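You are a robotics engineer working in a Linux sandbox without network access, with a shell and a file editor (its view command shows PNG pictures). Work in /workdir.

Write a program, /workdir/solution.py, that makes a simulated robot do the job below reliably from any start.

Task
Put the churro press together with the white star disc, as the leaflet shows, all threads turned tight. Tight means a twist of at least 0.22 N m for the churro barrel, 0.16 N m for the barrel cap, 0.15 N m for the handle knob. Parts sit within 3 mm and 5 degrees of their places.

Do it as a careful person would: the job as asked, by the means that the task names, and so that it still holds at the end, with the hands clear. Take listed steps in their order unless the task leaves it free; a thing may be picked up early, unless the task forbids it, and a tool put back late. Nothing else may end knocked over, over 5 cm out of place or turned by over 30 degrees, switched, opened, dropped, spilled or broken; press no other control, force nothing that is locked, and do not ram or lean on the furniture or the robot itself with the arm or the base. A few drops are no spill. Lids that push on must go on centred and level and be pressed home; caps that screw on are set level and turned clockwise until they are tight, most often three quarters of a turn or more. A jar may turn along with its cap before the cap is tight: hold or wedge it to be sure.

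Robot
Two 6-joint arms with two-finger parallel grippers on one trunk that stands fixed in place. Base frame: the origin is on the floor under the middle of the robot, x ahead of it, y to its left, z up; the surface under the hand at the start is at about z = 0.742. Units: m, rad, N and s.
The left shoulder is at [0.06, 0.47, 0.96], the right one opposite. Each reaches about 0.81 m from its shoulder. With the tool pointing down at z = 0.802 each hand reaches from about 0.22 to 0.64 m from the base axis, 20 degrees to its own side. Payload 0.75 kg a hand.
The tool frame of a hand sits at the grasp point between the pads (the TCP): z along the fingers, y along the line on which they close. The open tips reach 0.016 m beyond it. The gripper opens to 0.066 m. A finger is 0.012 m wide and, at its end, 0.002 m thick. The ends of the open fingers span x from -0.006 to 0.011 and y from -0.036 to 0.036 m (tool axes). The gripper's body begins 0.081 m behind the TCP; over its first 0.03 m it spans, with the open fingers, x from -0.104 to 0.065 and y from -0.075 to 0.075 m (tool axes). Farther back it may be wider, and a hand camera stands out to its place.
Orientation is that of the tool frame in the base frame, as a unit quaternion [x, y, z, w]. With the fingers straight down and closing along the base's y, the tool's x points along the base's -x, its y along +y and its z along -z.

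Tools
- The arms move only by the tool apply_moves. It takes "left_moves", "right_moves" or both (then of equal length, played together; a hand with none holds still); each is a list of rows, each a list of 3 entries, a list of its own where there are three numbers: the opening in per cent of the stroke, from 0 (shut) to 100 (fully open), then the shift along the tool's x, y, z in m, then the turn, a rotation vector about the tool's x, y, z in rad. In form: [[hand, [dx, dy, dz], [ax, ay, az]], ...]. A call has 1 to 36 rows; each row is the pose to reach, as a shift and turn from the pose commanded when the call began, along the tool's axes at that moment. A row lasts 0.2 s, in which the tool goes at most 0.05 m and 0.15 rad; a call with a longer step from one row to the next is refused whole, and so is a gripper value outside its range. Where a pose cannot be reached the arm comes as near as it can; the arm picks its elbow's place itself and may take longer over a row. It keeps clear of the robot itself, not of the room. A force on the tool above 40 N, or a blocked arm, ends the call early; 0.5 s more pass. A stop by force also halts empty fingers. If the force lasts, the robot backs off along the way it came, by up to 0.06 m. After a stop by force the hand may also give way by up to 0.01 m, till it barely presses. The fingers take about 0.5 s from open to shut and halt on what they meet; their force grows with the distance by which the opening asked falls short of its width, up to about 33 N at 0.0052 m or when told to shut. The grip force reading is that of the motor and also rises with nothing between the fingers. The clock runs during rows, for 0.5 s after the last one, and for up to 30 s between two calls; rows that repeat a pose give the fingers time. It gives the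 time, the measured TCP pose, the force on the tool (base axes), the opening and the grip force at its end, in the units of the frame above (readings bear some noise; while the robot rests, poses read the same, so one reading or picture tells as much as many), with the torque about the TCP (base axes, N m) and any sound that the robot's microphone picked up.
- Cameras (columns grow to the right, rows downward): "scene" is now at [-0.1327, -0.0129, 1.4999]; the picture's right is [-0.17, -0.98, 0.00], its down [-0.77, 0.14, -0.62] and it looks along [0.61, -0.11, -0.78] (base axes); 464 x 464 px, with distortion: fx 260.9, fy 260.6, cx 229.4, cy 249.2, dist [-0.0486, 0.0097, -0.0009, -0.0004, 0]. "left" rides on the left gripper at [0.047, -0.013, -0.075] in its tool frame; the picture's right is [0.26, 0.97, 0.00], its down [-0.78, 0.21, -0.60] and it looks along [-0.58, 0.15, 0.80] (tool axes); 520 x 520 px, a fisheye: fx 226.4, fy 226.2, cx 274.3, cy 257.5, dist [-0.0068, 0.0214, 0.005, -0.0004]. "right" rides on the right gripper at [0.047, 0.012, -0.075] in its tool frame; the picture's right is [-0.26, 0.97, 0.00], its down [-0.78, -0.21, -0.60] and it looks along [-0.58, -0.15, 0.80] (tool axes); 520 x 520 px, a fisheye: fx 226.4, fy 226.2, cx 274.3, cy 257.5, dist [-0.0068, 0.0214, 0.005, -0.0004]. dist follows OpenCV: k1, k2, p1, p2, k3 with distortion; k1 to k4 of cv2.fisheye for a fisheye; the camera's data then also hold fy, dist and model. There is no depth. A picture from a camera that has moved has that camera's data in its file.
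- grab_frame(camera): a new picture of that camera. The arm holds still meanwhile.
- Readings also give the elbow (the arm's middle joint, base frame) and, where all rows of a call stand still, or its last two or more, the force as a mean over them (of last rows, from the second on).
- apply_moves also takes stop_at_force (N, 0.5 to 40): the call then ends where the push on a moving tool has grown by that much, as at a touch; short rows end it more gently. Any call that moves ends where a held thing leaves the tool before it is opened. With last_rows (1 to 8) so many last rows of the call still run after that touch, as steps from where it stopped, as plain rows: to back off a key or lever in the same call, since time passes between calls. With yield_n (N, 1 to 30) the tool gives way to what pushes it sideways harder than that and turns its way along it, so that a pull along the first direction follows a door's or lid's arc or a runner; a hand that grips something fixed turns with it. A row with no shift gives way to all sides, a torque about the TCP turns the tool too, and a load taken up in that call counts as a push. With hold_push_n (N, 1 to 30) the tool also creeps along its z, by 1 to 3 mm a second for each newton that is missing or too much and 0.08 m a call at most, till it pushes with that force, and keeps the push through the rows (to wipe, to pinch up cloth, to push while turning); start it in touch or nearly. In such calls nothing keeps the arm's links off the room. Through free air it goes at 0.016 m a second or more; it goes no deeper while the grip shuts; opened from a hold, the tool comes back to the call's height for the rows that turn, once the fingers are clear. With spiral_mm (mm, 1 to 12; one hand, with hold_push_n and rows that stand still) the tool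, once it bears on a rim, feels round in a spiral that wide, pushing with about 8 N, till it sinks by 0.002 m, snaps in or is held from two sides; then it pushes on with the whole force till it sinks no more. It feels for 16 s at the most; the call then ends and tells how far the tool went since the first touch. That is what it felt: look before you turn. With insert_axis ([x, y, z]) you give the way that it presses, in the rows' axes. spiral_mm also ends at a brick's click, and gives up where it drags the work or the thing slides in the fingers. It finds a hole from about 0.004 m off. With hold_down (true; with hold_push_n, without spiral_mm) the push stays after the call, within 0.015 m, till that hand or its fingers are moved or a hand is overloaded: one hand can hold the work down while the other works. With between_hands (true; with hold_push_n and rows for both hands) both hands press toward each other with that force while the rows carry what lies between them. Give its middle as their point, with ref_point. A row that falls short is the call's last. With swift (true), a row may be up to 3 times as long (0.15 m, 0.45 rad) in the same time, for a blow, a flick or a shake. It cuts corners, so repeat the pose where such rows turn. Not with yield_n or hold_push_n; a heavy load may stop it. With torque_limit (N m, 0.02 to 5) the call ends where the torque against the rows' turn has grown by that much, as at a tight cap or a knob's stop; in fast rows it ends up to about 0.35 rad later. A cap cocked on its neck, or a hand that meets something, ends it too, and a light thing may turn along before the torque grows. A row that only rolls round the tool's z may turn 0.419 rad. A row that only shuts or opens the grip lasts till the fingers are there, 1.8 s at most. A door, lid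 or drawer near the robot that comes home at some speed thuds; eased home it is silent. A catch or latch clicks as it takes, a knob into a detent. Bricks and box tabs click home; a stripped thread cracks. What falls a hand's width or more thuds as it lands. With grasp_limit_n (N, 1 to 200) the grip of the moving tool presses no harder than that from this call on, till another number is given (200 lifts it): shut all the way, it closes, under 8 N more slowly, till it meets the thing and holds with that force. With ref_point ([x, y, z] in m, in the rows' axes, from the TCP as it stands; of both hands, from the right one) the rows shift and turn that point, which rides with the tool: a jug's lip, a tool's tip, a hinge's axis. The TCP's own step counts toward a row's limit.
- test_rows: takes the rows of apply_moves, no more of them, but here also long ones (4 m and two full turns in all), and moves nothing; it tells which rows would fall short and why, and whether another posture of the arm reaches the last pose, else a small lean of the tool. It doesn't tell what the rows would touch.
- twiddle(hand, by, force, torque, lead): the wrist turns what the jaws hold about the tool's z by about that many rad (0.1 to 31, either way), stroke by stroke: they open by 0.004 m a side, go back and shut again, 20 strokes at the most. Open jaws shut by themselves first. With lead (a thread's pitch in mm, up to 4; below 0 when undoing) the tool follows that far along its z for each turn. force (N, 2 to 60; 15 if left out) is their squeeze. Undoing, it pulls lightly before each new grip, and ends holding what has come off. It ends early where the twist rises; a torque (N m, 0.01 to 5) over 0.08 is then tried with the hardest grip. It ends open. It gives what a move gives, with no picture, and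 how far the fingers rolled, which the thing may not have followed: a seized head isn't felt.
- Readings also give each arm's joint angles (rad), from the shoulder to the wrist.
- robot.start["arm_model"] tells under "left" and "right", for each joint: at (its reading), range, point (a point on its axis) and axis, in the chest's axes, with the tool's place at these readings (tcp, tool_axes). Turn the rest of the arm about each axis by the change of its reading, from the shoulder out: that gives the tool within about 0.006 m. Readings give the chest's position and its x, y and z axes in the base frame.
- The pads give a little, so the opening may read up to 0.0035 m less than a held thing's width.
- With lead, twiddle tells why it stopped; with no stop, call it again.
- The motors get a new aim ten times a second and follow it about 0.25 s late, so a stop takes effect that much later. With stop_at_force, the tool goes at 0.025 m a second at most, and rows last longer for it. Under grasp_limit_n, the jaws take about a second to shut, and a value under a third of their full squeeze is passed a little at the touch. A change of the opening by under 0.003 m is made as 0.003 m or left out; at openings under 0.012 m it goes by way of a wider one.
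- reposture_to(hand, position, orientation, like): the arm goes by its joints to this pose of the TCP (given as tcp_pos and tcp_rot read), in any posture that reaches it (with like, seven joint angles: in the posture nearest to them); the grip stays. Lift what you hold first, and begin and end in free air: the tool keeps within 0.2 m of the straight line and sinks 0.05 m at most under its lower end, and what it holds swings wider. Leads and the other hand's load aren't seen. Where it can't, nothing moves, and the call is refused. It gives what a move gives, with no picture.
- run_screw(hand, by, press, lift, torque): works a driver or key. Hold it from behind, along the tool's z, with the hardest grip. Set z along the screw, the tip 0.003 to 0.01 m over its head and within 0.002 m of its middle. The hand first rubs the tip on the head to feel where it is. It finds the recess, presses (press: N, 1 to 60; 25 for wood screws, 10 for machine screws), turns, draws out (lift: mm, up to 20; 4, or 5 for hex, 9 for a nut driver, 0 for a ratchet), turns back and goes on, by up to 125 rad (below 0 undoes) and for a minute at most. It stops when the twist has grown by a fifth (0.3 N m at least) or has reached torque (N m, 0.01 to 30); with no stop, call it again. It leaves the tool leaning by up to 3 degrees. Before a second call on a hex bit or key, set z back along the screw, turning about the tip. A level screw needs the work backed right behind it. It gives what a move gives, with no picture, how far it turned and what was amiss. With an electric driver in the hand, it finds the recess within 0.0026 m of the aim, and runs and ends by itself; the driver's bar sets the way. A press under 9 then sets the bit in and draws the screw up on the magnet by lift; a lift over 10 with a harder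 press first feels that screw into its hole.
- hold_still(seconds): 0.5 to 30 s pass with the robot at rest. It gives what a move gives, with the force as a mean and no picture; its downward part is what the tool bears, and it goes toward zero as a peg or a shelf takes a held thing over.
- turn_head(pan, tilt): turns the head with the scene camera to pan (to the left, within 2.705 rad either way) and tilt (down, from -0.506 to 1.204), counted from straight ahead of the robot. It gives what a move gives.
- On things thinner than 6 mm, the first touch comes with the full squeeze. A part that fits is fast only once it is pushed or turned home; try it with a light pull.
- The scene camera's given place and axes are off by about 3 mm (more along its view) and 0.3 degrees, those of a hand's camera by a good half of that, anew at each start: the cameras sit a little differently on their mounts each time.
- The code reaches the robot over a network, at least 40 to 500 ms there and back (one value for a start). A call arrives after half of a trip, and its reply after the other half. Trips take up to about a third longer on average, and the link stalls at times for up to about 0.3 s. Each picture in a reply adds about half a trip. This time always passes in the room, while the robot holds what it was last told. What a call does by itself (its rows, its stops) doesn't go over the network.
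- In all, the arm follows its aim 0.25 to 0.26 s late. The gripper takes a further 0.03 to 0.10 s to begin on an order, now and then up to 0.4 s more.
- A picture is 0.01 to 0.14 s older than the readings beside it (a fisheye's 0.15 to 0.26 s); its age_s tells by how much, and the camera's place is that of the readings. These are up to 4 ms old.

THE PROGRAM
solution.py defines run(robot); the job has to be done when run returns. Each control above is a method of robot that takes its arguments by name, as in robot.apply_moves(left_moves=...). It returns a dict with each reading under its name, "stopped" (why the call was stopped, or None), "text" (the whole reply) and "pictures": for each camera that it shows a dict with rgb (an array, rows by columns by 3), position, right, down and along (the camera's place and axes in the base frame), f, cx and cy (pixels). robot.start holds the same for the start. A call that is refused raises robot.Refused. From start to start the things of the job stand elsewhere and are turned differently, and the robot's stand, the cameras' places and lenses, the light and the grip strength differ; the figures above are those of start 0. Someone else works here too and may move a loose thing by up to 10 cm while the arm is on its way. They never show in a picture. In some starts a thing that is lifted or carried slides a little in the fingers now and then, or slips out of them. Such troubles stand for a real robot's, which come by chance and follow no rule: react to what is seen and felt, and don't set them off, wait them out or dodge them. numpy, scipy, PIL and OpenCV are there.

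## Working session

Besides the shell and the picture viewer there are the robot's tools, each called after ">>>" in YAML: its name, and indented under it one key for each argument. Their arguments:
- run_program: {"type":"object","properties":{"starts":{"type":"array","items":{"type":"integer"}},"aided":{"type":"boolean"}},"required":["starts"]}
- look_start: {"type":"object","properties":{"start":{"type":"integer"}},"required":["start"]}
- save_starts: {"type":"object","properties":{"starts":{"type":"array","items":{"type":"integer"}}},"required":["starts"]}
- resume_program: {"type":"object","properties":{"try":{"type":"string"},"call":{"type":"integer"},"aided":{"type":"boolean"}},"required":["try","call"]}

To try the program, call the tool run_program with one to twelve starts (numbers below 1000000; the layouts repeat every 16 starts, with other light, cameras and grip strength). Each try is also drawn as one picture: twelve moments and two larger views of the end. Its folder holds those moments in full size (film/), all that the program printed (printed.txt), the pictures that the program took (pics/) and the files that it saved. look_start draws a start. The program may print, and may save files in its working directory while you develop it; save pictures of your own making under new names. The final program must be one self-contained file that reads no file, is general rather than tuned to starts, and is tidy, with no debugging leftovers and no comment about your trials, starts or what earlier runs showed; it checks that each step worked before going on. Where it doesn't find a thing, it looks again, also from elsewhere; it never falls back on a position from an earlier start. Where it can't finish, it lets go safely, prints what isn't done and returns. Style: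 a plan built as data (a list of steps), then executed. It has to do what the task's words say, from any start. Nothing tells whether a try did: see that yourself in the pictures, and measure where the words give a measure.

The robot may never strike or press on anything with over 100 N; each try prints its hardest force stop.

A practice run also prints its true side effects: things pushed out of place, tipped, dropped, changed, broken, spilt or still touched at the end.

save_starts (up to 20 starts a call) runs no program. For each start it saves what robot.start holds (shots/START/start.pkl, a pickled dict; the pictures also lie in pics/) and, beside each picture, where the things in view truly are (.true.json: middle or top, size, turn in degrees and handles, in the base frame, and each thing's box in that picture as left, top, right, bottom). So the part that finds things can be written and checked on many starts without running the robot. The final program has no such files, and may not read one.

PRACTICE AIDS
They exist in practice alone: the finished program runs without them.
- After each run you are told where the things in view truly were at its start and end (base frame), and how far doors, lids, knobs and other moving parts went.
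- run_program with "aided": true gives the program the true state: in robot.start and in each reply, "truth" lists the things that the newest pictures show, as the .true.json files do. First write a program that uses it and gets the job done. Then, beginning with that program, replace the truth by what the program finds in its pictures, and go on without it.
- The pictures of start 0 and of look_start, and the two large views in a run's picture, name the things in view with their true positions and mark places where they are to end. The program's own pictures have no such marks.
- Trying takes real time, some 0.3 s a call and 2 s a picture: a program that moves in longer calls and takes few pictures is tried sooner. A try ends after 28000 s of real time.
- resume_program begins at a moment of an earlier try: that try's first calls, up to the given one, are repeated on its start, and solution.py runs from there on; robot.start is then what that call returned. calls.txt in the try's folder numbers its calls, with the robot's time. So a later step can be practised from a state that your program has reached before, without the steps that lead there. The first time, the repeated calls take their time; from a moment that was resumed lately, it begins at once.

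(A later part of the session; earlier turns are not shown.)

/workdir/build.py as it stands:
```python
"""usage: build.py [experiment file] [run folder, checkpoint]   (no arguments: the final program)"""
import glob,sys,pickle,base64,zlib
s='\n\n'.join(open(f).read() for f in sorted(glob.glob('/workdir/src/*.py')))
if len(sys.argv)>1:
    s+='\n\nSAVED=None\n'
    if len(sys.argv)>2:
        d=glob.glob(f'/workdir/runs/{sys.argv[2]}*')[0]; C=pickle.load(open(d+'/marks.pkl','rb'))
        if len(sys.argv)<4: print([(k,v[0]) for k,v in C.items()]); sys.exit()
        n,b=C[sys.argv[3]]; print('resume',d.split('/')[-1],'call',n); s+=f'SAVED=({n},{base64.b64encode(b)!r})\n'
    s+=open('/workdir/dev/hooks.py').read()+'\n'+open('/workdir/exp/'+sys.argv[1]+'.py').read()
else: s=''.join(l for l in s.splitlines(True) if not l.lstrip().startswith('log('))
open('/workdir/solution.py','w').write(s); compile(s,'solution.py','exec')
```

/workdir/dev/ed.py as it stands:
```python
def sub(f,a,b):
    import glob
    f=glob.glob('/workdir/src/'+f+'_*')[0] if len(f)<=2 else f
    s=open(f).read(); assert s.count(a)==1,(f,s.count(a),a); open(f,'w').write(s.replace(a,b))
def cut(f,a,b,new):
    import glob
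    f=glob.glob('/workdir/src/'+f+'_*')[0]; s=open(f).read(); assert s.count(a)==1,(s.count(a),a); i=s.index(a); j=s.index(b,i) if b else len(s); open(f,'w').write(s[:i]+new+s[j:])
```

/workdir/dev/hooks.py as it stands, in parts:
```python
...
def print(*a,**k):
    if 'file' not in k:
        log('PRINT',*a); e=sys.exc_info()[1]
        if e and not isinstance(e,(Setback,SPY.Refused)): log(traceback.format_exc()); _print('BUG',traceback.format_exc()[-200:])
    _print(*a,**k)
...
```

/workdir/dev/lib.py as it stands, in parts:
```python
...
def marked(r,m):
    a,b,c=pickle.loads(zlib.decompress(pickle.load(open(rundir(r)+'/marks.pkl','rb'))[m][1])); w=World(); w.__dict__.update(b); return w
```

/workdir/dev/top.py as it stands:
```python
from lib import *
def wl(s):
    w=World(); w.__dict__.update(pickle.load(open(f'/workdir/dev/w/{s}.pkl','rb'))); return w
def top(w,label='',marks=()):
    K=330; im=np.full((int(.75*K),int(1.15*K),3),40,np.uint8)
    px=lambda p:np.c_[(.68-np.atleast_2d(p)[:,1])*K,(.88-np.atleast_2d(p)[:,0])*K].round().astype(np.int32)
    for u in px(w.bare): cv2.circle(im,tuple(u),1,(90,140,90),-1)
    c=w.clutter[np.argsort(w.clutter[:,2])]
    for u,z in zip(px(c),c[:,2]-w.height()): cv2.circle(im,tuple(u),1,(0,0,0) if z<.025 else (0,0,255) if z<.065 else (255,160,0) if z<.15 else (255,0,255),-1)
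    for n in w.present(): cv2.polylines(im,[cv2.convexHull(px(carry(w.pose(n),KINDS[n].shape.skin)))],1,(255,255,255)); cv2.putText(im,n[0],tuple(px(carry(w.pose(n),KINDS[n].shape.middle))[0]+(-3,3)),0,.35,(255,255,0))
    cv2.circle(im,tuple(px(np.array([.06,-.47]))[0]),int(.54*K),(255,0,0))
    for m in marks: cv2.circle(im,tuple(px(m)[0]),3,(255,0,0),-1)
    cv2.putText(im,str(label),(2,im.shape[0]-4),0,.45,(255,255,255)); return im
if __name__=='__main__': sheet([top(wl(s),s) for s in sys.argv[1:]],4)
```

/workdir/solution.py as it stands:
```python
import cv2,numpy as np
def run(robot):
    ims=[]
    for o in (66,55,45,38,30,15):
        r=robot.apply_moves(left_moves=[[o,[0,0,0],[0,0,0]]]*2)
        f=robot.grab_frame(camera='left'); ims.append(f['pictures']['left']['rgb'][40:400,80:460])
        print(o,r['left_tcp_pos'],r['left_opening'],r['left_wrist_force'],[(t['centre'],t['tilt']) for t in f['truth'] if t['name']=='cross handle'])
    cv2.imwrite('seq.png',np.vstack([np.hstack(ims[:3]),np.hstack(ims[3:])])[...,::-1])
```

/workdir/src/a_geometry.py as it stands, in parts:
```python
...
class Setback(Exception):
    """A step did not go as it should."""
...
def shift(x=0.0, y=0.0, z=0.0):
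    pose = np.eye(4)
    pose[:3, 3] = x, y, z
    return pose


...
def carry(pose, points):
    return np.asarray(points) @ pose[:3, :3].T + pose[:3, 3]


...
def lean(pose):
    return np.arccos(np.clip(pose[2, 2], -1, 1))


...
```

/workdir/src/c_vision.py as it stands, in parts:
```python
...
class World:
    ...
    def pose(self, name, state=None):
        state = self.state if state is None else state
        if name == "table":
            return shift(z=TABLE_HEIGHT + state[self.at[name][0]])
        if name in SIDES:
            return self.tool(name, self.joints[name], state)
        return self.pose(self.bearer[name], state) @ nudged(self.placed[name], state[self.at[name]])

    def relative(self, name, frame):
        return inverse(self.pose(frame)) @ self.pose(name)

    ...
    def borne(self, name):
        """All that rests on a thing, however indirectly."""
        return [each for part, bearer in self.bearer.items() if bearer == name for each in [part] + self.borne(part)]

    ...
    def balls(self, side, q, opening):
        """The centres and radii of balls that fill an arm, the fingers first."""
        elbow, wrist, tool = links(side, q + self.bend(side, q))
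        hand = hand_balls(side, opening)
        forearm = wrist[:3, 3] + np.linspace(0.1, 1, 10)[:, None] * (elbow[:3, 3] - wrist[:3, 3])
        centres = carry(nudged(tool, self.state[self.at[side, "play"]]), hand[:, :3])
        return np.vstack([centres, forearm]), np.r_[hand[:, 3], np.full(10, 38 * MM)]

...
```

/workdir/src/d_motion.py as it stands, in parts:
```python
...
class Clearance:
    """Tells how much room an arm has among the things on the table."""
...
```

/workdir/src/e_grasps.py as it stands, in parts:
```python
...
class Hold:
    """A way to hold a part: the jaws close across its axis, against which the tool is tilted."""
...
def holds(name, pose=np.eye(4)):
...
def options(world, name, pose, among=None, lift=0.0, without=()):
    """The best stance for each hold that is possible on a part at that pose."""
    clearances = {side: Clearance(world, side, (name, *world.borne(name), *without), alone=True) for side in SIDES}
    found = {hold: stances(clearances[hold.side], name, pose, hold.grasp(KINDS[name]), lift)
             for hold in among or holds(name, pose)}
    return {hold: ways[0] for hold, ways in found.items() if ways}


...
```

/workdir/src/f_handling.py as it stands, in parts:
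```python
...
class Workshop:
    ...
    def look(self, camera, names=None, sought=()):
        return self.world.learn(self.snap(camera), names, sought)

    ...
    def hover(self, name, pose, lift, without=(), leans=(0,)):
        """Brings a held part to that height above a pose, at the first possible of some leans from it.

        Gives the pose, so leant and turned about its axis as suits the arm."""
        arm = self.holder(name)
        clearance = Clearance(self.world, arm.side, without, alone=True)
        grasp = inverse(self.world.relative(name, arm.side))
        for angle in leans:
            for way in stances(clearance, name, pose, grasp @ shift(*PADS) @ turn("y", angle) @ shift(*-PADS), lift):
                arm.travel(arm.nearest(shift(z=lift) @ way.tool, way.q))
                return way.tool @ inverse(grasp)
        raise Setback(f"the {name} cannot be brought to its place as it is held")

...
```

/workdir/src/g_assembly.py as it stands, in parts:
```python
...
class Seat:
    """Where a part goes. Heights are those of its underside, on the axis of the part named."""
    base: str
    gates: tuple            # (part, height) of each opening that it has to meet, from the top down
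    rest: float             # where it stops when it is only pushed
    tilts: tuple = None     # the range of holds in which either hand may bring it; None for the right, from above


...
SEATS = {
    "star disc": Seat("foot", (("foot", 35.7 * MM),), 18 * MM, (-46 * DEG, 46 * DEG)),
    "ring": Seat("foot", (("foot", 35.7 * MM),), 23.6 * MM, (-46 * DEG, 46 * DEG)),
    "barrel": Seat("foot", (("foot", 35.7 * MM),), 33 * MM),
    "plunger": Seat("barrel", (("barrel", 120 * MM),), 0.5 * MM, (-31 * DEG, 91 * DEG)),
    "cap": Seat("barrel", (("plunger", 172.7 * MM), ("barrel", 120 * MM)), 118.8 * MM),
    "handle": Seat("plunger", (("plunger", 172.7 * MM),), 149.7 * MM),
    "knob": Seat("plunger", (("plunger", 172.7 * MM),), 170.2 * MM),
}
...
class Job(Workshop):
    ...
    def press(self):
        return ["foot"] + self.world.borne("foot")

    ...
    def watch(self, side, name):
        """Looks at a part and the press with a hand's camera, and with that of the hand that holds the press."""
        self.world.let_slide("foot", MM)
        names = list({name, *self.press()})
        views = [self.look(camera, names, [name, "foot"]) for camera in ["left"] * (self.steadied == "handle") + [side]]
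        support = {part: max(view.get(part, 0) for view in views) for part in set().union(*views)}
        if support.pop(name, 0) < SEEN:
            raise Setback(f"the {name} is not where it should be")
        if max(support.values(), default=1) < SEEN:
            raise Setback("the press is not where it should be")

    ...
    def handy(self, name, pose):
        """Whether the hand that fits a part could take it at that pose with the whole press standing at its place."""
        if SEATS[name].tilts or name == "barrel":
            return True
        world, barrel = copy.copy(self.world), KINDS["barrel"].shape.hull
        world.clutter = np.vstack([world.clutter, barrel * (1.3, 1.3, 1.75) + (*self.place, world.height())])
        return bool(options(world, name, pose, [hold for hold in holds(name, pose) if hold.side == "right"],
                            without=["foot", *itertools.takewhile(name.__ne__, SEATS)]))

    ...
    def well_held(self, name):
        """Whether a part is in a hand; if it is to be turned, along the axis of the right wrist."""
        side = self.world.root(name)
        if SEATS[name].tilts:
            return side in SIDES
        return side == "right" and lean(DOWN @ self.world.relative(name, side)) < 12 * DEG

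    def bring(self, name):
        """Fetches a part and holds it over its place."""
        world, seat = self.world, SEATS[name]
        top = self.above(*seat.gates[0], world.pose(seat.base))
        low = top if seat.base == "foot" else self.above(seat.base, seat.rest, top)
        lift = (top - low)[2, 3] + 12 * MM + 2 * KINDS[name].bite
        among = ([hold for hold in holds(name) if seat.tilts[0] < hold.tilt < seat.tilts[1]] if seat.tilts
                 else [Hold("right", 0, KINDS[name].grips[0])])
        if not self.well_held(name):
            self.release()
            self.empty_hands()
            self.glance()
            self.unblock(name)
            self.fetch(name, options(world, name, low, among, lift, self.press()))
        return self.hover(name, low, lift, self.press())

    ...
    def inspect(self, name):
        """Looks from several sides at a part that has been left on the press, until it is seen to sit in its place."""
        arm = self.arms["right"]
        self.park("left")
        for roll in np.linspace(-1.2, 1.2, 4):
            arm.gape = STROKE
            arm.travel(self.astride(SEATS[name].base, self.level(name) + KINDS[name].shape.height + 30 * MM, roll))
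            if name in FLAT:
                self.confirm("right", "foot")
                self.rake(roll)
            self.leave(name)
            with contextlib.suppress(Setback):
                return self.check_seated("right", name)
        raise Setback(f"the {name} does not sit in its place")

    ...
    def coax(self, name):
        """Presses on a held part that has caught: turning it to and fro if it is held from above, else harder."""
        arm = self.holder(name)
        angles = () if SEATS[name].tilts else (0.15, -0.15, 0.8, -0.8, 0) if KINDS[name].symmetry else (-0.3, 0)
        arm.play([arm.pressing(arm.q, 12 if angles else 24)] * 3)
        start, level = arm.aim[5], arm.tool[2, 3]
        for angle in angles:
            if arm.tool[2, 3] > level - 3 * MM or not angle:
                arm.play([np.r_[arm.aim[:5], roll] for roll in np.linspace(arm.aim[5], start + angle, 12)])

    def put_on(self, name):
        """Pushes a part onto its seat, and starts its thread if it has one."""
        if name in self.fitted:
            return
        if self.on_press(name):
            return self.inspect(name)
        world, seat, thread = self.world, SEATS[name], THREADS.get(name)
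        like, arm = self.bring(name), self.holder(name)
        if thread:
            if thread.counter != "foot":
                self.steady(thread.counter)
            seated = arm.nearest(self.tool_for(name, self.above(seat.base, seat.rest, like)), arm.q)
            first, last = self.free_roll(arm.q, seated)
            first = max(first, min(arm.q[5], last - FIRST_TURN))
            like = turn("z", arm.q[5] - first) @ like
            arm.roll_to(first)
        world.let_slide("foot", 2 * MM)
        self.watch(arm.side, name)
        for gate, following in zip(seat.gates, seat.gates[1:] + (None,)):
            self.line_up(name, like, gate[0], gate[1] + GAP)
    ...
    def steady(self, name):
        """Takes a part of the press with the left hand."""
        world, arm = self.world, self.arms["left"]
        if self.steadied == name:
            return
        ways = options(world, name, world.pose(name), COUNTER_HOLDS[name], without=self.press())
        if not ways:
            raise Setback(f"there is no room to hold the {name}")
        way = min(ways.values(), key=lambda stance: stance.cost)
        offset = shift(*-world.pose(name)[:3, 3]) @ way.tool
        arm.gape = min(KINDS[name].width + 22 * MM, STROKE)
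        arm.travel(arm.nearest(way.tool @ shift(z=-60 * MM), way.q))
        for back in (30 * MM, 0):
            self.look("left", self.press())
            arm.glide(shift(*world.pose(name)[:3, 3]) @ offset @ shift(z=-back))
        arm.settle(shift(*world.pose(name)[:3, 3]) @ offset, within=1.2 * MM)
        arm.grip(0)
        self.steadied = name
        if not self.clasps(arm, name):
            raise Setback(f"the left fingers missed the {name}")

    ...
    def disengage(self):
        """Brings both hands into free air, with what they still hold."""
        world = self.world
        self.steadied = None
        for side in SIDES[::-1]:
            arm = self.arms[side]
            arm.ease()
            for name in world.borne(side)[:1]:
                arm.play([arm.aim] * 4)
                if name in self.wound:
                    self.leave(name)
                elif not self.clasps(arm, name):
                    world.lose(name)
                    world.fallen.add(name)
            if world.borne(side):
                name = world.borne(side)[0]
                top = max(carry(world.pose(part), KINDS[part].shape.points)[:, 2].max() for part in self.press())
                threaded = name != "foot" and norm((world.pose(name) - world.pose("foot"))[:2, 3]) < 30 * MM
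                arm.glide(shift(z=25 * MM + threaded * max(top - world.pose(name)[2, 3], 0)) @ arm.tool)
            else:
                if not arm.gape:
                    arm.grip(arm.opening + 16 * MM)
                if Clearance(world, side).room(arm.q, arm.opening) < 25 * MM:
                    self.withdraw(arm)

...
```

```bash
cd /workdir && cat > dev/e_.py <<'EOF'
from ed import *
sub('g','''    tilts: tuple = None     # the range of holds in which either hand may bring it; None for the right, from above
''','''    tilt: float = 0.0       # how far the hand that brings it may lean
    braced: str = None      # the part that the left hand holds meanwhile
''')
sub('g','''18 * MM, (-46 * DEG, 46 * DEG)),''','''18 * MM, 46 * DEG),''')
sub('g','''23.6 * MM, (-46 * DEG, 46 * DEG)),''','''23.6 * MM, 46 * DEG),''')
sub('g','''0.5 * MM, (-31 * DEG, 91 * DEG)),''','''0.5 * MM, 31 * DEG, "barrel"),''')
sub('g','''118.8 * MM),''','''118.8 * MM, braced="barrel"),''')
sub('g','''170.2 * MM),''','''170.2 * MM, braced="handle"),''')
sub('g','''        views = [self.look(camera, names, [name, "foot"]) for camera in ["left"] * (self.steadied == "handle") + [side]]
''','''        cameras = ["left", side] if self.steadied and name in ("plunger", "knob") else [side]
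        views = [self.look(camera, names, [name, "foot"]) for camera in cameras]
''')
sub('g','''if SEATS[name].tilts or name == "barrel":''','''if SEATS[name].tilt or name == "barrel":''')
sub('g','''        if SEATS[name].tilts:
            return side in SIDES
        return side == "right" and lean(DOWN @ self.world.relative(name, side)) < 12 * DEG
''','''        if name in FLAT:
            return side in SIDES
        return side == "right" and lean(DOWN @ self.world.relative(name, side)) < SEATS[name].tilt + 12 * DEG
''')
sub('g','''"""Whether a part is in a hand; if it is to be turned, along the axis of the right wrist."""''','''"""Whether a part is held so that it can be fitted. Only the flat ones may be brought by the left hand."""''')
sub('g','''        among = ([hold for hold in holds(name) if seat.tilts[0] < hold.tilt < seat.tilts[1]] if seat.tilts
                 else [Hold("right", 0, KINDS[name].grips[0])])
''','''        among = [hold for hold in holds(name) if abs(hold.tilt) <= seat.tilt and (name in FLAT or hold.side == "right")
                 ] if seat.tilt else [Hold("right", 0, KINDS[name].grips[0])]
''')
sub('g','''angles = () if SEATS[name].tilts else''','''angles = () if SEATS[name].tilt else''')
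sub('g','''        if thread:
            if thread.counter != "foot":
                self.steady(thread.counter)
''','''        if seat.braced:
            self.steady(seat.braced)
        if thread:
''')
sub('g','''            self.look("left", self.press())
''','''            if max(self.look("left", self.press(), ["foot"]).values(), default=0) < SEEN:
                raise Setback("the press is not where it should be")
''')
sub('g','''25 * MM + threaded * max(top - world.pose(name)[2, 3], 0))''','''25 * MM + threaded * max(top + 15 * MM - world.pose(name)[2, 3], 0))''')
EOF
cd dev && python e_.py; grep -n "tilts" ../src/g_*.py; for d in ../runs/04[3678]*; do echo ${d: -7} $(awk '/STEP 6/{f=1} /STEP 7/{f=0} f' $d/log.txt | grep "PICK plunger" | sed -E "s/.*side=.([a-z]).*tilt=(-?[0-9.]{1,4}).*/\1\2/"); done | tr '\n' ';'
```

```text
start48 r-0.26;start49 r-0.26;start50 r-0.26;start51 r0.0;start52 r-0.26;start53 r-0.52;start54 r-0.26;start55;start56 r-0.52;start57 r-0.78;start58 r-0.26;start59 r0.0;_start0 r-0.26;_start1 r1.04;_start2 r-0.52;_start6 l1.30;_start7 r1.04;_start9 r-0.78 r-0.26;start60;start61 r-0.26;start62 r0.0;start63 r0.0;start64 r-0.26;start65 r-0.26;start66 r-0.26;start67 r0.0;start68 r-0.52;start69 r-0.52;start70 r-0.26;start71 r0.0;start60 r-0.26;start72 l-0.52;start73 r0.78;start74 r-0.26;start75 r0.0;start76 r0.0;start77 r-0.26;start78 r0.0;start79 r0.0;start80 r-0.26;start81 r-0.26;start82;
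```

```bash
cd /workdir/dev && cat > t_.py <<'EOF'
from lib import *
for d in sorted(glob.glob('/workdir/runs/04[78]*'))[1::2]:
    r=d.split('/')[-1]
    try: w=marked(r,'6')
    except KeyError: continue
    press=['foot']+w.borne('foot')
    L=min(options(w,'barrel',w.pose('barrel'),COUNTER_HOLDS['barrel'],without=press).items(),key=lambda s:s[1].cost)
    lb=w.balls('left',L[1].q,.05)
    low=shift(*carry(w.pose('barrel'),(0,0,.0005)))
    o=options(w,'plunger',low,[h for h in holds('plunger') if h.side=='right' and abs(h.tilt)<1.4],.148,press)
    print(r,L[0].height,{round(h.tilt/DEG):round(1e3*(cdist((b:=w.balls('right',s.q,.03))[0],lb[0])-b[1][:,None]-lb[1]).min()) for h,s in o.items()})
EOF
python t_.py; cat reh.py | head -60
```

```text
047_start61 0.07 {-75: 45, -60: 45, -45: -4, -30: 44, -15: 44, 0: 38, 15: 45, 30: 44, 45: 43, 60: 43, 75: 43, -50: -11}
047_start63 0.07 {-75: 45, -60: 45, -45: 44, -30: 45, -15: 45, 0: 39, 15: 44, 30: 44, 45: 43, 60: 43, 75: 43, -50: 44}
047_start65 0.07 {-75: 43, -60: 45, -45: 44, -30: 44, -15: 44, 0: 45, 15: 44, 30: 43, 45: 43, 60: 43, 75: 40, -50: 45}
047_start67 0.07 {-75: 43, -60: 45, -45: 45, -30: 45, -15: 45, 0: 46, 15: 44, 30: 43, 45: 44, 60: 43, 75: 40, -50: 45}
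047_start69 0.07 {-75: 43, -60: 45, -45: 45, -30: 44, -15: 44, 0: 45, 15: 20, 30: 43, 45: 43, 60: 43, 75: 40, -50: 45}
047_start71 0.07 {-75: 43, -60: 45, -45: 44, -30: 45, -15: 45, 0: 45, 15: 44, 30: 43, 45: 43, 60: 43, 75: 40, -50: 45}
048_start72 0.07 {-75: 45, -60: 45, -45: -3, -30: 45, -15: 45, 0: 40, 15: 28, 30: 43, 45: 43, 60: 43, 75: 43, -50: 44}
048_start74 0.07 {-75: 45, -60: 45, -45: 44, -30: 44, -15: 44, 0: 38, 15: 20, 30: 44, 45: 43, 60: 43, 75: 43, -50: 44}
048_start76 0.07 {-75: 43, -60: 45, -45: 44, -30: 44, -15: 44, 0: 45, 15: 44, 30: 43, 45: 43, 60: 43, 75: 40, -50: 45}
048_start78 0.07 {-75: 45, -60: 44, -45: -5, -30: 44, -15: 45, 0: 38, 15: 20, 30: -1, 45: 43, 60: 43, 75: 43, -50: -11}
048_start80 0.07 {-75: 45, -60: 45, -45: -3, -30: 46, -15: 45, 0: 39, 15: 21, 30: 44, 45: 43, 60: 43, 75: 44, -50: -10}
"""kinematic rehearsal of the plan: reh.py w16 t3 ..."""
import lib
from lib import *
from top import wl,top
OUT=[]
lib.log=lambda *a:OUT.append('roll%.1f'%(a[2]-a[1])) if a[0]=='roll' and a[2]-a[1]<5 else None
lib.tr=lib.F=lambda *a:''
def play(a,aims,**o):
    a.aim=np.clip(aims[-1],JOINT_LOW,JOINT_HIGH); a.world.joints[a.side]=a.aim+a.rest_lag(a.aim); a.world.opening[a.side]=a.gape or a.wid
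Arm.play=play; Arm.rest=lambda a:setattr(a,'aim',a.q-a.rest_lag(a.q)); Arm.wid=.007
def follow(a,path,free=True): a.play([path[-1]-a.rest_lag(path[-1])])
Arm.follow=follow; Arm.swing_to=lambda a,q:True
class R(Job):
    def __init__(s,w):
        s.world=w; s.fitted=set(); s.sides=itertools.cycle([0]); s.steadied=None; s.wound={}; s.place=WORKPLACE; s.robot=type('r',(),{'start':{}}); s.arms={x:Arm(s.robot,w,x) for x in SIDES}
        for x in SIDES: w.joints[x]=PARKED.copy()
    def look(s,c,*a,**k): return {n:1 for n in KINDS}
    def clasps(s,a,n): a.wid=s.world.opening[a.side]=KINDS[n].width; return True
    def pick(s,n,h,*a): OUT.append(f'{n[:4]}:{h.side[0]}{h.tilt/DEG:.0f}'); Job.pick(s,n,h,*a)
    def set_down(s,n,*p): OUT.append('>'); Job.set_down(s,n,*p)
    def sink(s,n,p): s.holder(n).glide(s.tool_for(n,p)); return 0
    def stroke(s,n,last): s.arms['right'].roll_to(last); return True
    def check_seated(s,*a): pass
    def confirm(s,*a): pass
    def square_up(s,n): s.arms['right'].wid=.007; Job.square_up(s,n)
def reh(k):
    OUT.clear(); t0=time.time()
    if k[0]=='w': w=wl(k[1:])
    elif k[0]=='r':
        rng=np.random.default_rng(int(k[1:])); w=wl(rng.choice(sorted(os.listdir('w')))[:-4]); N=['barrel','foot','plunger','handle','cap','knob']; C=np.array([w.middle(n)[:2] for n in N])
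        for n in N: w.lose(n)
        for n,c in zip(N,rng.permutation(C)):
            while 1:
                p=shift(*(c+rng.normal(size=2)*.03),w.height())@turn('z',rng.uniform(0,6.28))@KINDS[n].resting(KINDS[n].rests[0]); P=carry(p,KINDS[n].shape.hull)[:,:2]; m=P.mean(0)
                if .27<m[0]<.63 and cKDTree(np.vstack([w.clutter]+[carry(w.pose(o),KINDS[o].shape.skin) for o in w.present()])[:,:2]).query(P)[0].min()>.03 and cKDTree(w.bare).query(P)[0].max()<.004: break
                if rng.random()<.02: c=C[rng.integers(6)]+rng.normal(size=2)*.05
            w.lay(n,p,.001)
    else:
        w=tworld(int(k[1:]))
    s=R(w); im=top(w,k)
    try:
        for f,n in PLAN:
            getattr(s,f)(n)
            if f=='site': OUT.append('|%.2f,%.2f|'%tuple(w.pose('foot')[:2,3])); im=top(w,k)
        for x in SIDES: s.park(x)
    except Setback as e: OUT.append(f'FAIL {f} {n}: {e}')
    print(k,*OUT,round(time.time()-t0),flush=True); return im[40:,130:]
if __name__=='__main__':
    from multiprocessing import Pool
    sheet(Pool(2).map(reh,sys.argv[1:] or ['w'+f[:-4] for f in sorted(os.listdir('w'))],1),5)
```

```bash
cd /workdir && cat > dev/e_.py <<'EOF'
from ed import *
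sub('g','''    tilt: float = 0.0       # how far the hand that brings it may lean
''','''    tilts: tuple = None     # the range of holds in which it may be brought; None for straight from above
''')
sub('g','''18 * MM, 46 * DEG),''','''18 * MM, (-46 * DEG, 46 * DEG)),''')
sub('g','''23.6 * MM, 46 * DEG),''','''23.6 * MM, (-46 * DEG, 46 * DEG)),''')
sub('g','''0.5 * MM, 31 * DEG, "barrel"),''','''0.5 * MM, (-31 * DEG, 76 * DEG), "barrel"),''')
sub('g','''if SEATS[name].tilt or name == "barrel":''','''if SEATS[name].tilts or name == "barrel":''')
sub('g','''        return side == "right" and lean(DOWN @ self.world.relative(name, side)) < SEATS[name].tilt + 12 * DEG
''','''        return side == "right" and (name == "plunger" or lean(DOWN @ self.world.relative(name, side)) < 12 * DEG)
''')
sub('g','''        among = [hold for hold in holds(name) if abs(hold.tilt) <= seat.tilt and (name in FLAT or hold.side == "right")
                 ] if seat.tilt else [Hold("right", 0, KINDS[name].grips[0])]
''','''        among = [Hold("right", 0, KINDS[name].grips[0])]
        if seat.tilts:
            among = [hold for hold in holds(name)
                     if seat.tilts[0] < hold.tilt < seat.tilts[1] and (name in FLAT or hold.side == "right")]
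''')
sub('g','''angles = () if SEATS[name].tilt else''','''angles = () if SEATS[name].tilts else''')
sub('g','''            self.steady(seat.braced)
''','''            self.steady(seat.braced)
            if seat.tilts:
                like = self.bring(name)  # now leaning away from the left hand
''')
sub('f','''Clearance(self.world, arm.side, without, alone=True)''','''Clearance(self.world, arm.side, without)''')
EOF
cd dev && python e_.py; timeout 550 python reh.py w16 w17 r1 r2 r3 r4; cd ..; python build.py all
```

```text
w17 hand:r0 > knob:l-45 > foot:r-45 > |0.34,-0.07| star:l-15 ring:l15 barr:l-50 > barr:r0 roll0.5 plun:r-15 cap:r30 > cap:r0 hand:r0 knob:r0 32
w16 plun:r-15 > foot:r-15 > |0.34,-0.07| star:l-15 ring:l-15 barr:r60 > barr:r0 roll0.5 plun:r-15 cap:r0 hand:l-30 > hand:r0 knob:r0 44
r1 cap:l-15 > cap:r0 > foot:l-45 > |0.35,-0.10| star:l-15 ring:l-15 barr:r-75 > barr:r0 roll0.5 plun:r-15 cap:r0 hand:r-15 > hand:r0 knob:r0 26
r2 foot:r0 > |0.34,-0.08| star:l-15 ring:l-15 barr:r60 > barr:r0 roll0.5 plun:r-30 cap:r0 hand:r0 > hand:r0 knob:r-30 > knob:r0 34
r3 hand:l-15 > hand:r0 > foot:r0 > |0.29,-0.09| star:l-15 ring:l15 barr:r-90 > barr:r0 roll0.5 plun:r0 cap:r-30 > cap:r0 hand:r0 knob:r0 38
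r4 cap:r0 > foot:r-15 > |0.33,-0.11| star:l-30 ring:l-15 barr:r45 > barr:r0 roll0.5 plun:r45 cap:r0 hand:r0 knob:r0 18
```

>>> run_program:
  starts: [76,80,82,60,83,84,85,86]
  aided: true

```text
start 76: the program ran to its end; ended at 1965 s after 1060 calls; force stops 0; side effects: none; picture: runs/050_start76/film.png
truly, at the start (base frame, m): churro press foot middle [0.5, 0.11, 0.753], turned -169.0 degrees; star disc middle [0.39, 0.318, 0.756], turned 88.0 degrees; sealing ring middle [0.305, 0.322, 0.755], turned 88.0 degrees; plunger middle [0.42, -0.121, 0.822], turned -7.0 degrees; cross handle middle [0.237, 0.048, 0.743], turned 112.0 degrees; churro barrel middle [0.525, -0.015, 0.762], turned 88.0 degrees; barrel cap middle [0.368, 0.065, 0.745], turned -154.0 degrees; handle knob middle [0.342, 0.139, 0.745], turned -132.0 degrees; disc board middle [0.39, 0.318, 0.744], turned -92.0 degrees; ribbon disc middle [0.474, 0.315, 0.756], turned 88.0 degrees; clamp bar middle [0.442, 0.445, 0.742], turned -87.0 degrees; leaflet middle [0.711, 0.144, 0.868], turned -86.0 degrees; hoof yoke middle [0.447, 0.52, 0.771], turned -87.0 degrees
truly, at the end (base frame, m): churro press foot middle [0.315, -0.056, 0.753], turned 100.0 degrees; cross handle middle [0.314, -0.056, 0.921], turned 39.0 degrees; churro barrel middle [0.315, -0.056, 0.823], turned 12.0 degrees; barrel cap middle [0.315, -0.056, 0.885], turned -147.0 degrees; handle knob middle [0.314, -0.056, 0.937], turned -40.0 degrees; wooden post middle [0.276, 0.617, 0.749], turned -87.0 degrees; hoof yoke middle [0.447, 0.52, 0.771], turned -87.0 degrees; clamp bar middle [0.442, 0.445, 0.742], turned -87.0 degrees; brown pizza box right front ear middle [0.449, -0.553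, 0.737], turned to -0.0 degrees (shut 90.0, open 0.0); disc board middle [0.389, 0.318, 0.744], turned -92.0 degrees; brown pizza box right side middle [0.456, -0.67, 0.737], turned to 0.0 degrees (shut 90.0, open 0.0); ribbon disc middle [0.474, 0.315, 0.756], turned 88.0 degrees; wooden brace middle [0.26, 0.817, 0.744], turned -87.0 degrees
truly, parts that move: brown pizza box right front ear turns from 90 (shut) to 0 (open) degrees: -0 at the start, -0 to -0 on the way, -0 at the end; brown pizza box right side turns from 90 (shut) to 0 (open) degrees: 0 at the start, 0 to 0 on the way, 0 at the end; brown pizza box inner wall turns from 90 (shut) to 0 (open) degrees: 0 at the start, 0 to 0 on the way, 0 at the end; brown pizza box wall top turns from 90 (shut) to 0 (open) degrees: -0 at the start, -0 to -0 on the way, -0 at the end; brown pizza box front wall turns from 90 (shut) to 0 (open) degrees: -0 at the start, -0 to -0 on the way, -0 at the end
site foot: the fingers missed the handle
site foot: the handle is not where it should be
put_on barrel: the left arm fell short: stopped in row 5 (left hand): the held thing left the tool; the commanded pose is now the measured one
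put_on plunger: the plunger does not come into line with the barrel
put_on plunger: the plunger does not come into line with the barrel
done 13 calls 1059

start 80: the program ran to its end; ended at 1639 s after 838 calls; force stops 0; side effects: none; picture: runs/050_start80/film.png
truly, at the start (base frame, m): churro press foot middle [0.528, -0.17, 0.756], turned 139.0 degrees; star disc middle [0.365, 0.168, 0.759], turned 88.0 degrees; sealing ring middle [0.28, 0.172, 0.758], turned 88.0 degrees; plunger middle [0.347, -0.031, 0.824], turned 10.0 degrees; cross handle middle [0.436, 0.038, 0.745], turned 152.0 degrees; churro barrel middle [0.66, -0.284, 0.765], turned 114.0 degrees; barrel cap middle [0.354, -0.18, 0.748], turned 12.0 degrees; handle knob middle [0.433, -0.165, 0.748], turned -68.0 degrees; disc board middle [0.365, 0.168, 0.747], turned -92.0 degrees; ribbon disc middle [0.45, 0.165, 0.759], turned 88.0 degrees; clamp bar middle [0.496, 0.287, 0.745], turned -92.0 degrees; hoof yoke middle [0.508, 0.362, 0.774], turned -92.0 degrees
truly, at the end (base frame, m): churro press foot middle [0.342, -0.068, 0.756], turned 178.0 degrees; cross handle middle [0.342, -0.068, 0.923], turned 49.0 degrees; churro barrel middle [0.342, -0.068, 0.826], turned 5.0 degrees; barrel cap middle [0.342, -0.068, 0.887], turned 143.0 degrees; handle knob middle [0.342, -0.068, 0.94], turned -36.0 degrees; wooden post middle [0.347, 0.475, 0.752], turned -92.0 degrees; wooden brace middle [0.35, 0.675, 0.747], turned -92.0 degrees; brown pizza box right front ear middle [0.41, -0.706, 0.74], turned to -0.0 degrees (shut 90.0, open 0.0); ham stand board middle [0.517, 0.612, 0.763], turned -92.0 degrees; glide ring middle [0.363, 0.772, 0.743],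 turned 88.0 degrees; hoof yoke middle [0.508, 0.362, 0.774], turned -92.0 degrees
truly, parts that move: brown pizza box right front ear turns from 90 (shut) to 0 (open) degrees: -0 at the start, -0 to -0 on the way, -0 at the end; brown pizza box inner wall turns from 90 (shut) to 0 (open) degrees: 0 at the start, 0 to 0 on the way, 0 at the end
put_on handle: the left arm fell short: stopped in row 6 (left hand): the held thing left the tool; the commanded pose is now the measured one
put_on handle: there is no place for the handle
put_on handle: there is no place for the handle
done 13 calls 837

start 82: the program ran to its end; ended at 1794 s after 934 calls; force stops 0; side effects: none; picture: runs/050_start82/film.png
truly, at the start (base frame, m): churro press foot middle [0.464, 0.131, 0.75], turned 174.0 degrees; star disc middle [0.393, 0.275, 0.753], turned 92.0 degrees; sealing ring middle [0.308, 0.271, 0.752], turned 92.0 degrees; plunger middle [0.356, 0.097, 0.818], turned -86.0 degrees; cross handle middle [0.555, -0.039, 0.739], turned -176.0 degrees; churro barrel middle [0.334, -0.097, 0.758], turned 70.0 degrees; barrel cap middle [0.597, 0.122, 0.742], turned -77.0 degrees; handle knob middle [0.445, 0.388, 0.741], turned 168.0 degrees; ribbon disc middle [0.478, 0.279, 0.753], turned 92.0 degrees; disc board middle [0.393, 0.275, 0.741], turned -88.0 degrees; clamp bar middle [0.48, 0.455, 0.739], turned -83.0 degrees; hoof yoke middle [0.481, 0.53, 0.768], turned -83.0 degrees; leaflet middle [0.785, 0.24, 0.864], turned -79.0 degrees; wooden post middle [0.305, 0.617, 0.746], turned -83.0 degrees
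truly, at the end (base frame, m): churro press foot middle [0.336, -0.078, 0.75], turned 115.0 degrees; plunger middle [0.337, -0.078, 0.846], turned -130.0 degrees; cross handle middle [0.337, -0.077, 0.917], turned 51.0 degrees; churro barrel middle [0.336, -0.078, 0.82], turned -152.0 degrees; barrel cap middle [0.336, -0.078, 0.881], turned 145.0 degrees; handle knob middle [0.46, -0.111, 0.746], turned -135.0 degrees; wooden post middle [0.305, 0.617, 0.746], turned -83.0 degrees; hoof yoke middle [0.481, 0.53, 0.768], turned -83.0 degrees; clamp bar middle [0.48, 0.455, 0.739], turned -83.0 degrees; disc board middle [0.397, 0.272, 0.741], turned -87.0 degrees; wooden brace middle [0.277, 0.815, 0.741], turned -83.0 degrees
truly, parts that move: brown pizza box inner wall turns from 90 (shut) to 0 (open) degrees: 0 at the start, 0 to 0 on the way, 0 at the end; brown pizza box wall top turns from 90 (shut) to 0 (open) degrees: -0 at the start, -0 to -0 on the way, -0 at the end; brown pizza box right front ear turns from 90 (shut) to 0 (open) degrees: -0 at the start, -0 to -0 on the way, -0 at the end; brown pizza box front wall turns from 90 (shut) to 0 (open) degrees: -0 at the start, -0 to -0 on the way, -0 at the end
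put_on plunger: the plunger does not come into line with the barrel
put_on handle: the right arm fell short: stopped in row 8 (right hand): the held thing left the tool; the commanded pose is now the measured one
put_on knob: the fingers missed the knob
put_on knob: the fingers missed the knob
put_on knob: the fingers missed the knob
put_on knob: the fingers missed the knob
done 11 calls 933

start 60: the program ran to its end; ended at 1169 s after 600 calls; force stops 0; side effects: none; picture: runs/050_start60/film.png
truly, at the start (base frame, m): churro press foot middle [0.561, -0.087, 0.766], turned -169.0 degrees; star disc middle [0.451, 0.121, 0.769], turned 88.0 degrees; sealing ring middle [0.366, 0.125, 0.768], turned 88.0 degrees; plunger middle [0.481, -0.318, 0.834], turned -7.0 degrees; cross handle middle [0.299, -0.149, 0.755], turned 112.0 degrees; churro barrel middle [0.586, -0.212, 0.775], turned 88.0 degrees; barrel cap middle [0.43, -0.132, 0.758], turned -154.0 degrees; handle knob middle [0.404, -0.057, 0.757], turned -132.0 degrees; disc board middle [0.451, 0.121, 0.757], turned -92.0 degrees; ribbon disc middle [0.536, 0.118, 0.769], turned 88.0 degrees; clamp bar middle [0.503, 0.248, 0.755], turned -87.0 degrees; hoof yoke middle [0.509, 0.323, 0.784], turned -87.0 degrees; wooden post middle [0.338, 0.42, 0.762], turned -87.0 degrees
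truly, at the end (base frame, m): churro press foot middle [0.302, -0.016, 0.766], turned -11.0 degrees; cross handle middle [0.302, -0.016, 0.933], turned -141.0 degrees; churro barrel middle [0.302, -0.016, 0.836], turned 124.0 degrees; barrel cap middle [0.302, -0.016, 0.897], turned -141.0 degrees; handle knob middle [0.302, -0.016, 0.95], turned -38.0 degrees; wooden post middle [0.338, 0.42, 0.762], turned -87.0 degrees; wooden brace middle [0.322, 0.62, 0.757], turned -87.0 degrees; glide ring middle [0.325, 0.718, 0.752], turned 93.0 degrees; ham stand board middle [0.494, 0.573, 0.772], turned -87.0 degrees; hoof yoke middle [0.509, 0.323, 0.784], turned -87.0 degrees
truly, parts that move: brown pizza box inner wall turns from 90 (shut) to 0 (open) degrees: 0 at the start, 0 to 0 on the way, 0 at the end; brown pizza box wall top turns from 90 (shut) to 0 (open) degrees: -0 at the start, -0 to -0 on the way, -0 at the end
done 13 calls 599

start 83: the program ran to its end; ended at 1059 s after 637 calls; force stops 0; side effects: none; picture: runs/050_start83/film.png
truly, at the start (base frame, m): churro press foot middle [0.568, -0.169, 0.757], turned 168.0 degrees; star disc middle [0.509, 0.162, 0.76], turned 85.0 degrees; sealing ring middle [0.424, 0.169, 0.759], turned 85.0 degrees; plunger middle [0.504, -0.264, 0.825], turned -18.0 degrees; cross handle middle [0.586, 0.035, 0.746], turned 61.0 degrees; churro barrel middle [0.367, -0.172, 0.766], turned 170.0 degrees; barrel cap middle [0.388, -0.007, 0.749], turned -96.0 degrees; handle knob middle [0.451, -0.086, 0.749], turned 177.0 degrees; disc board middle [0.509, 0.162, 0.748], turned -95.0 degrees
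truly, at the end (base frame, m): churro press foot middle [0.297, -0.074, 0.757], turned 171.0 degrees; plunger middle [0.297, -0.074, 0.853], turned -43.0 degrees; cross handle middle [0.297, -0.075, 0.924], turned -129.0 degrees; churro barrel middle [0.297, -0.074, 0.827], turned -74.0 degrees; barrel cap middle [0.297, -0.074, 0.888], turned -114.0 degrees; handle knob middle [0.297, -0.074, 0.941], turned 174.0 degrees; wooden post middle [0.356, 0.44, 0.753], turned -89.0 degrees; wooden brace middle [0.347, 0.64, 0.748], turned -89.0 degrees; glide ring middle [0.355, 0.738, 0.744], turned 91.0 degrees; ham stand board middle [0.518, 0.587, 0.764], turned -89.0 degrees
truly, parts that move: brown pizza box inner wall turns from 90 (shut) to 0 (open) degrees: 0 at the start, 0 to 0 on the way, 0 at the end
done 13 calls 636

start 84: the program ran to its end; ended at 1273 s after 707 calls; force stops 0; side effects: none; picture: runs/050_start84/film.png
truly, at the start (base frame, m): churro press foot middle [0.445, 0.068, 0.76], turned 9.0 degrees; star disc middle [0.437, 0.236, 0.763], turned 90.0 degrees; sealing ring middle [0.352, 0.236, 0.762], turned 90.0 degrees; plunger middle [0.647, -0.116, 0.828], turned -59.0 degrees; cross handle middle [0.407, -0.213, 0.749], turned 31.0 degrees; churro barrel middle [0.443, -0.091, 0.769], turned -159.0 degrees; barrel cap middle [0.618, 0.081, 0.752], turned 178.0 degrees; handle knob middle [0.597, 0.166, 0.751], turned -11.0 degrees; disc board middle [0.437, 0.236, 0.751], turned -90.0 degrees; ribbon disc middle [0.522, 0.237, 0.763], turned 90.0 degrees; clamp bar middle [0.531, 0.384, 0.749], turned -86.0 degrees; hoof yoke middle [0.535, 0.459, 0.778], turned -86.0 degrees; wooden post middle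 [0.363, 0.554, 0.756], turned -86.0 degrees
truly, at the end (base frame, m): churro press foot middle [0.35, -0.045, 0.76], turned -41.0 degrees; cross handle middle [0.349, -0.045, 0.927], turned 99.0 degrees; churro barrel middle [0.35, -0.045, 0.83], turned -78.0 degrees; barrel cap middle [0.35, -0.045, 0.891], turned -112.0 degrees; handle knob middle [0.349, -0.045, 0.944], turned -40.0 degrees; wooden post middle [0.363, 0.554, 0.756], turned -86.0 degrees; wooden brace middle [0.345, 0.754, 0.751], turned -86.0 degrees; hoof yoke middle [0.535, 0.459, 0.778], turned -86.0 degrees
truly, parts that move: brown pizza box inner wall turns from 90 (shut) to 0 (open) degrees: 0 at the start, 0 to 0 on the way, 0 at the end; brown pizza box wall top turns from 90 (shut) to 0 (open) degrees: -0 at the start, -0 to -0 on the way, -0 at the end
done 13 calls 706

start 85: the program ran to its end; ended at 1118 s after 653 calls; force stops 0; side effects: none; picture: runs/050_start85/film.png
truly, at the start (base frame, m): churro press foot middle [0.576, -0.242, 0.765], turned 58.0 degrees; star disc middle [0.671, 0.154, 0.768], turned 59.0 degrees; sealing ring middle [0.598, 0.198, 0.767], turned 59.0 degrees; plunger middle [0.648, -0.139, 0.833], turned 63.0 degrees; cross handle middle [0.453, -0.097, 0.754], turned 111.0 degrees; churro barrel middle [0.546, 0.056, 0.774], turned -86.0 degrees; barrel cap middle [0.36, -0.051, 0.757], turned 39.0 degrees; handle knob middle [0.432, 0.017, 0.757], turned -116.0 degrees; brown pizza box inner wall middle [0.254, -0.573, 0.749], turned to 0.0 degrees (shut 90.0, open 0.0); brown pizza box wall top middle [0.236, -0.594, 0.749], turned to -0.0 degrees (shut 90.0, open 0.0)
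truly, at the end (base frame, m): churro press foot middle [0.327, -0.087, 0.765], turned 62.0 degrees; plunger middle [0.327, -0.087, 0.861], turned 139.0 degrees; cross handle middle [0.326, -0.087, 0.932], turned -130.0 degrees; churro barrel middle [0.327, -0.087, 0.835], turned 148.0 degrees; barrel cap middle [0.327, -0.087, 0.896], turned 130.0 degrees; handle knob middle [0.327, -0.087, 0.949], turned -162.0 degrees; brown pizza box inner wall middle [0.254, -0.573, 0.749], turned to 0.0 degrees (shut 90.0, open 0.0); brown pizza box wall top middle [0.236, -0.594, 0.749], turned to -0.0 degrees (shut 90.0, open 0.0); brown pizza box front wall middle [0.218, -0.614, 0.749], turned to -0.0 degrees (shut 90.0, open 0.0); brown pizza box left front ear middle [0.303, -0.685, 0.749], turned to -0.0 degrees (shut 90.0, open 0.0); brown pizza box middle [0.142, -0.702, 0.749], turned 139.0 degrees; brown pizza box right side middle [0.059, -0.63, 0.749], turned to 0.0 degrees (shut 90.0, open 0.0); brown pizza box left side middle [0.226, -0.774, 0.749], turned to 0.0 degrees (shut 90.0, open 0.0)
truly, parts that move: brown pizza box inner wall turns from 90 (shut) to 0 (open) degrees: 0 at the start, 0 to 0 on the way, 0 at the end; brown pizza box wall top turns from 90 (shut) to 0 (open) degrees: -0 at the start, -0 to -0 on the way, -0 at the end; brown pizza box front wall turns from 90 (shut) to 0 (open) degrees: -0 at the start, -0 to -0 on the way, -0 at the end; brown pizza box right front ear turns from 90 (shut) to 0 (open) degrees: -0 at the start, -0 to -0 on the way, -0 at the end; brown pizza box left front ear turns from 90 (shut) to 0 (open) degrees: -0 at the start, -0 to -0 on the way, -0 at the end; brown pizza box right side turns from 90 (shut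) to 0 (open) degrees: 0 at the start, 0 to 0 on the way, 0 at the end; brown pizza box left side turns from 90 (shut) to 0 (open) degrees: 0 at the start, 0 to 0 on the way, 0 at the end
done 13 calls 652

start 86: the program ran to its end; ended at 1667 s after 921 calls; force stops 0; side effects: none; picture: runs/050_start86/film.png
truly, at the start (base frame, m): churro press foot middle [0.58, 0.179, 0.765], turned -148.0 degrees; star disc middle [0.509, 0.339, 0.768], turned 98.0 degrees; sealing ring middle [0.425, 0.327, 0.767], turned 98.0 degrees; plunger middle [0.307, 0.027, 0.833], turned 86.0 degrees; cross handle middle [0.456, -0.17, 0.754], turned 143.0 degrees; churro barrel middle [0.432, 0.048, 0.774], turned 18.0 degrees; barrel cap middle [0.488, -0.068, 0.757], turned 73.0 degrees; handle knob middle [0.603, -0.02, 0.756], turned 13.0 degrees; disc board middle [0.509, 0.339, 0.756], turned -82.0 degrees; clamp bar middle [0.509, 0.431, 0.754], turned -85.0 degrees; ribbon disc middle [0.593, 0.35, 0.768], turned 98.0 degrees; hoof yoke middle [0.512, 0.507, 0.783], turned -85.0 degrees; wooden post middle [0.337, 0.598, 0.761], turned -85.0 degrees
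truly, at the end (base frame, m): churro press foot middle [0.347, -0.07, 0.765], turned 176.0 degrees; plunger middle [0.347, -0.07, 0.861], turned -135.0 degrees; cross handle middle [0.347, -0.07, 0.932], turned -131.0 degrees; churro barrel middle [0.347, -0.07, 0.835], turned 130.0 degrees; barrel cap middle [0.347, -0.07, 0.896], turned -141.0 degrees; handle knob middle [0.347, -0.07, 0.949], turned 87.0 degrees; wooden post middle [0.337, 0.598, 0.761], turned -85.0 degrees; hoof yoke middle [0.512, 0.507, 0.783], turned -85.0 degrees; clamp bar middle [0.509, 0.431, 0.754], turned -85.0 degrees; wooden brace middle [0.314, 0.797, 0.756], turned -85.0 degrees
truly, parts that move: brown pizza box inner wall turns from 90 (shut) to 0 (open) degrees: 0 at the start, 0 to 0 on the way, 0 at the end; brown pizza box wall top turns from 90 (shut) to 0 (open) degrees: -0 at the start, -0 to -0 on the way, -0 at the end; brown pizza box right front ear turns from 90 (shut) to 0 (open) degrees: -0 at the start, -0 to -0 on the way, -0 at the end; brown pizza box front wall turns from 90 (shut) to 0 (open) degrees: -0 at the start, -0 to -0 on the way, -0 at the end
put_on plunger: the plunger does not come into line with the barrel
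put_on plunger: the plunger does not come into line with the barrel
put_on plunger: the plunger is not where it should be
done 13 calls 920
```

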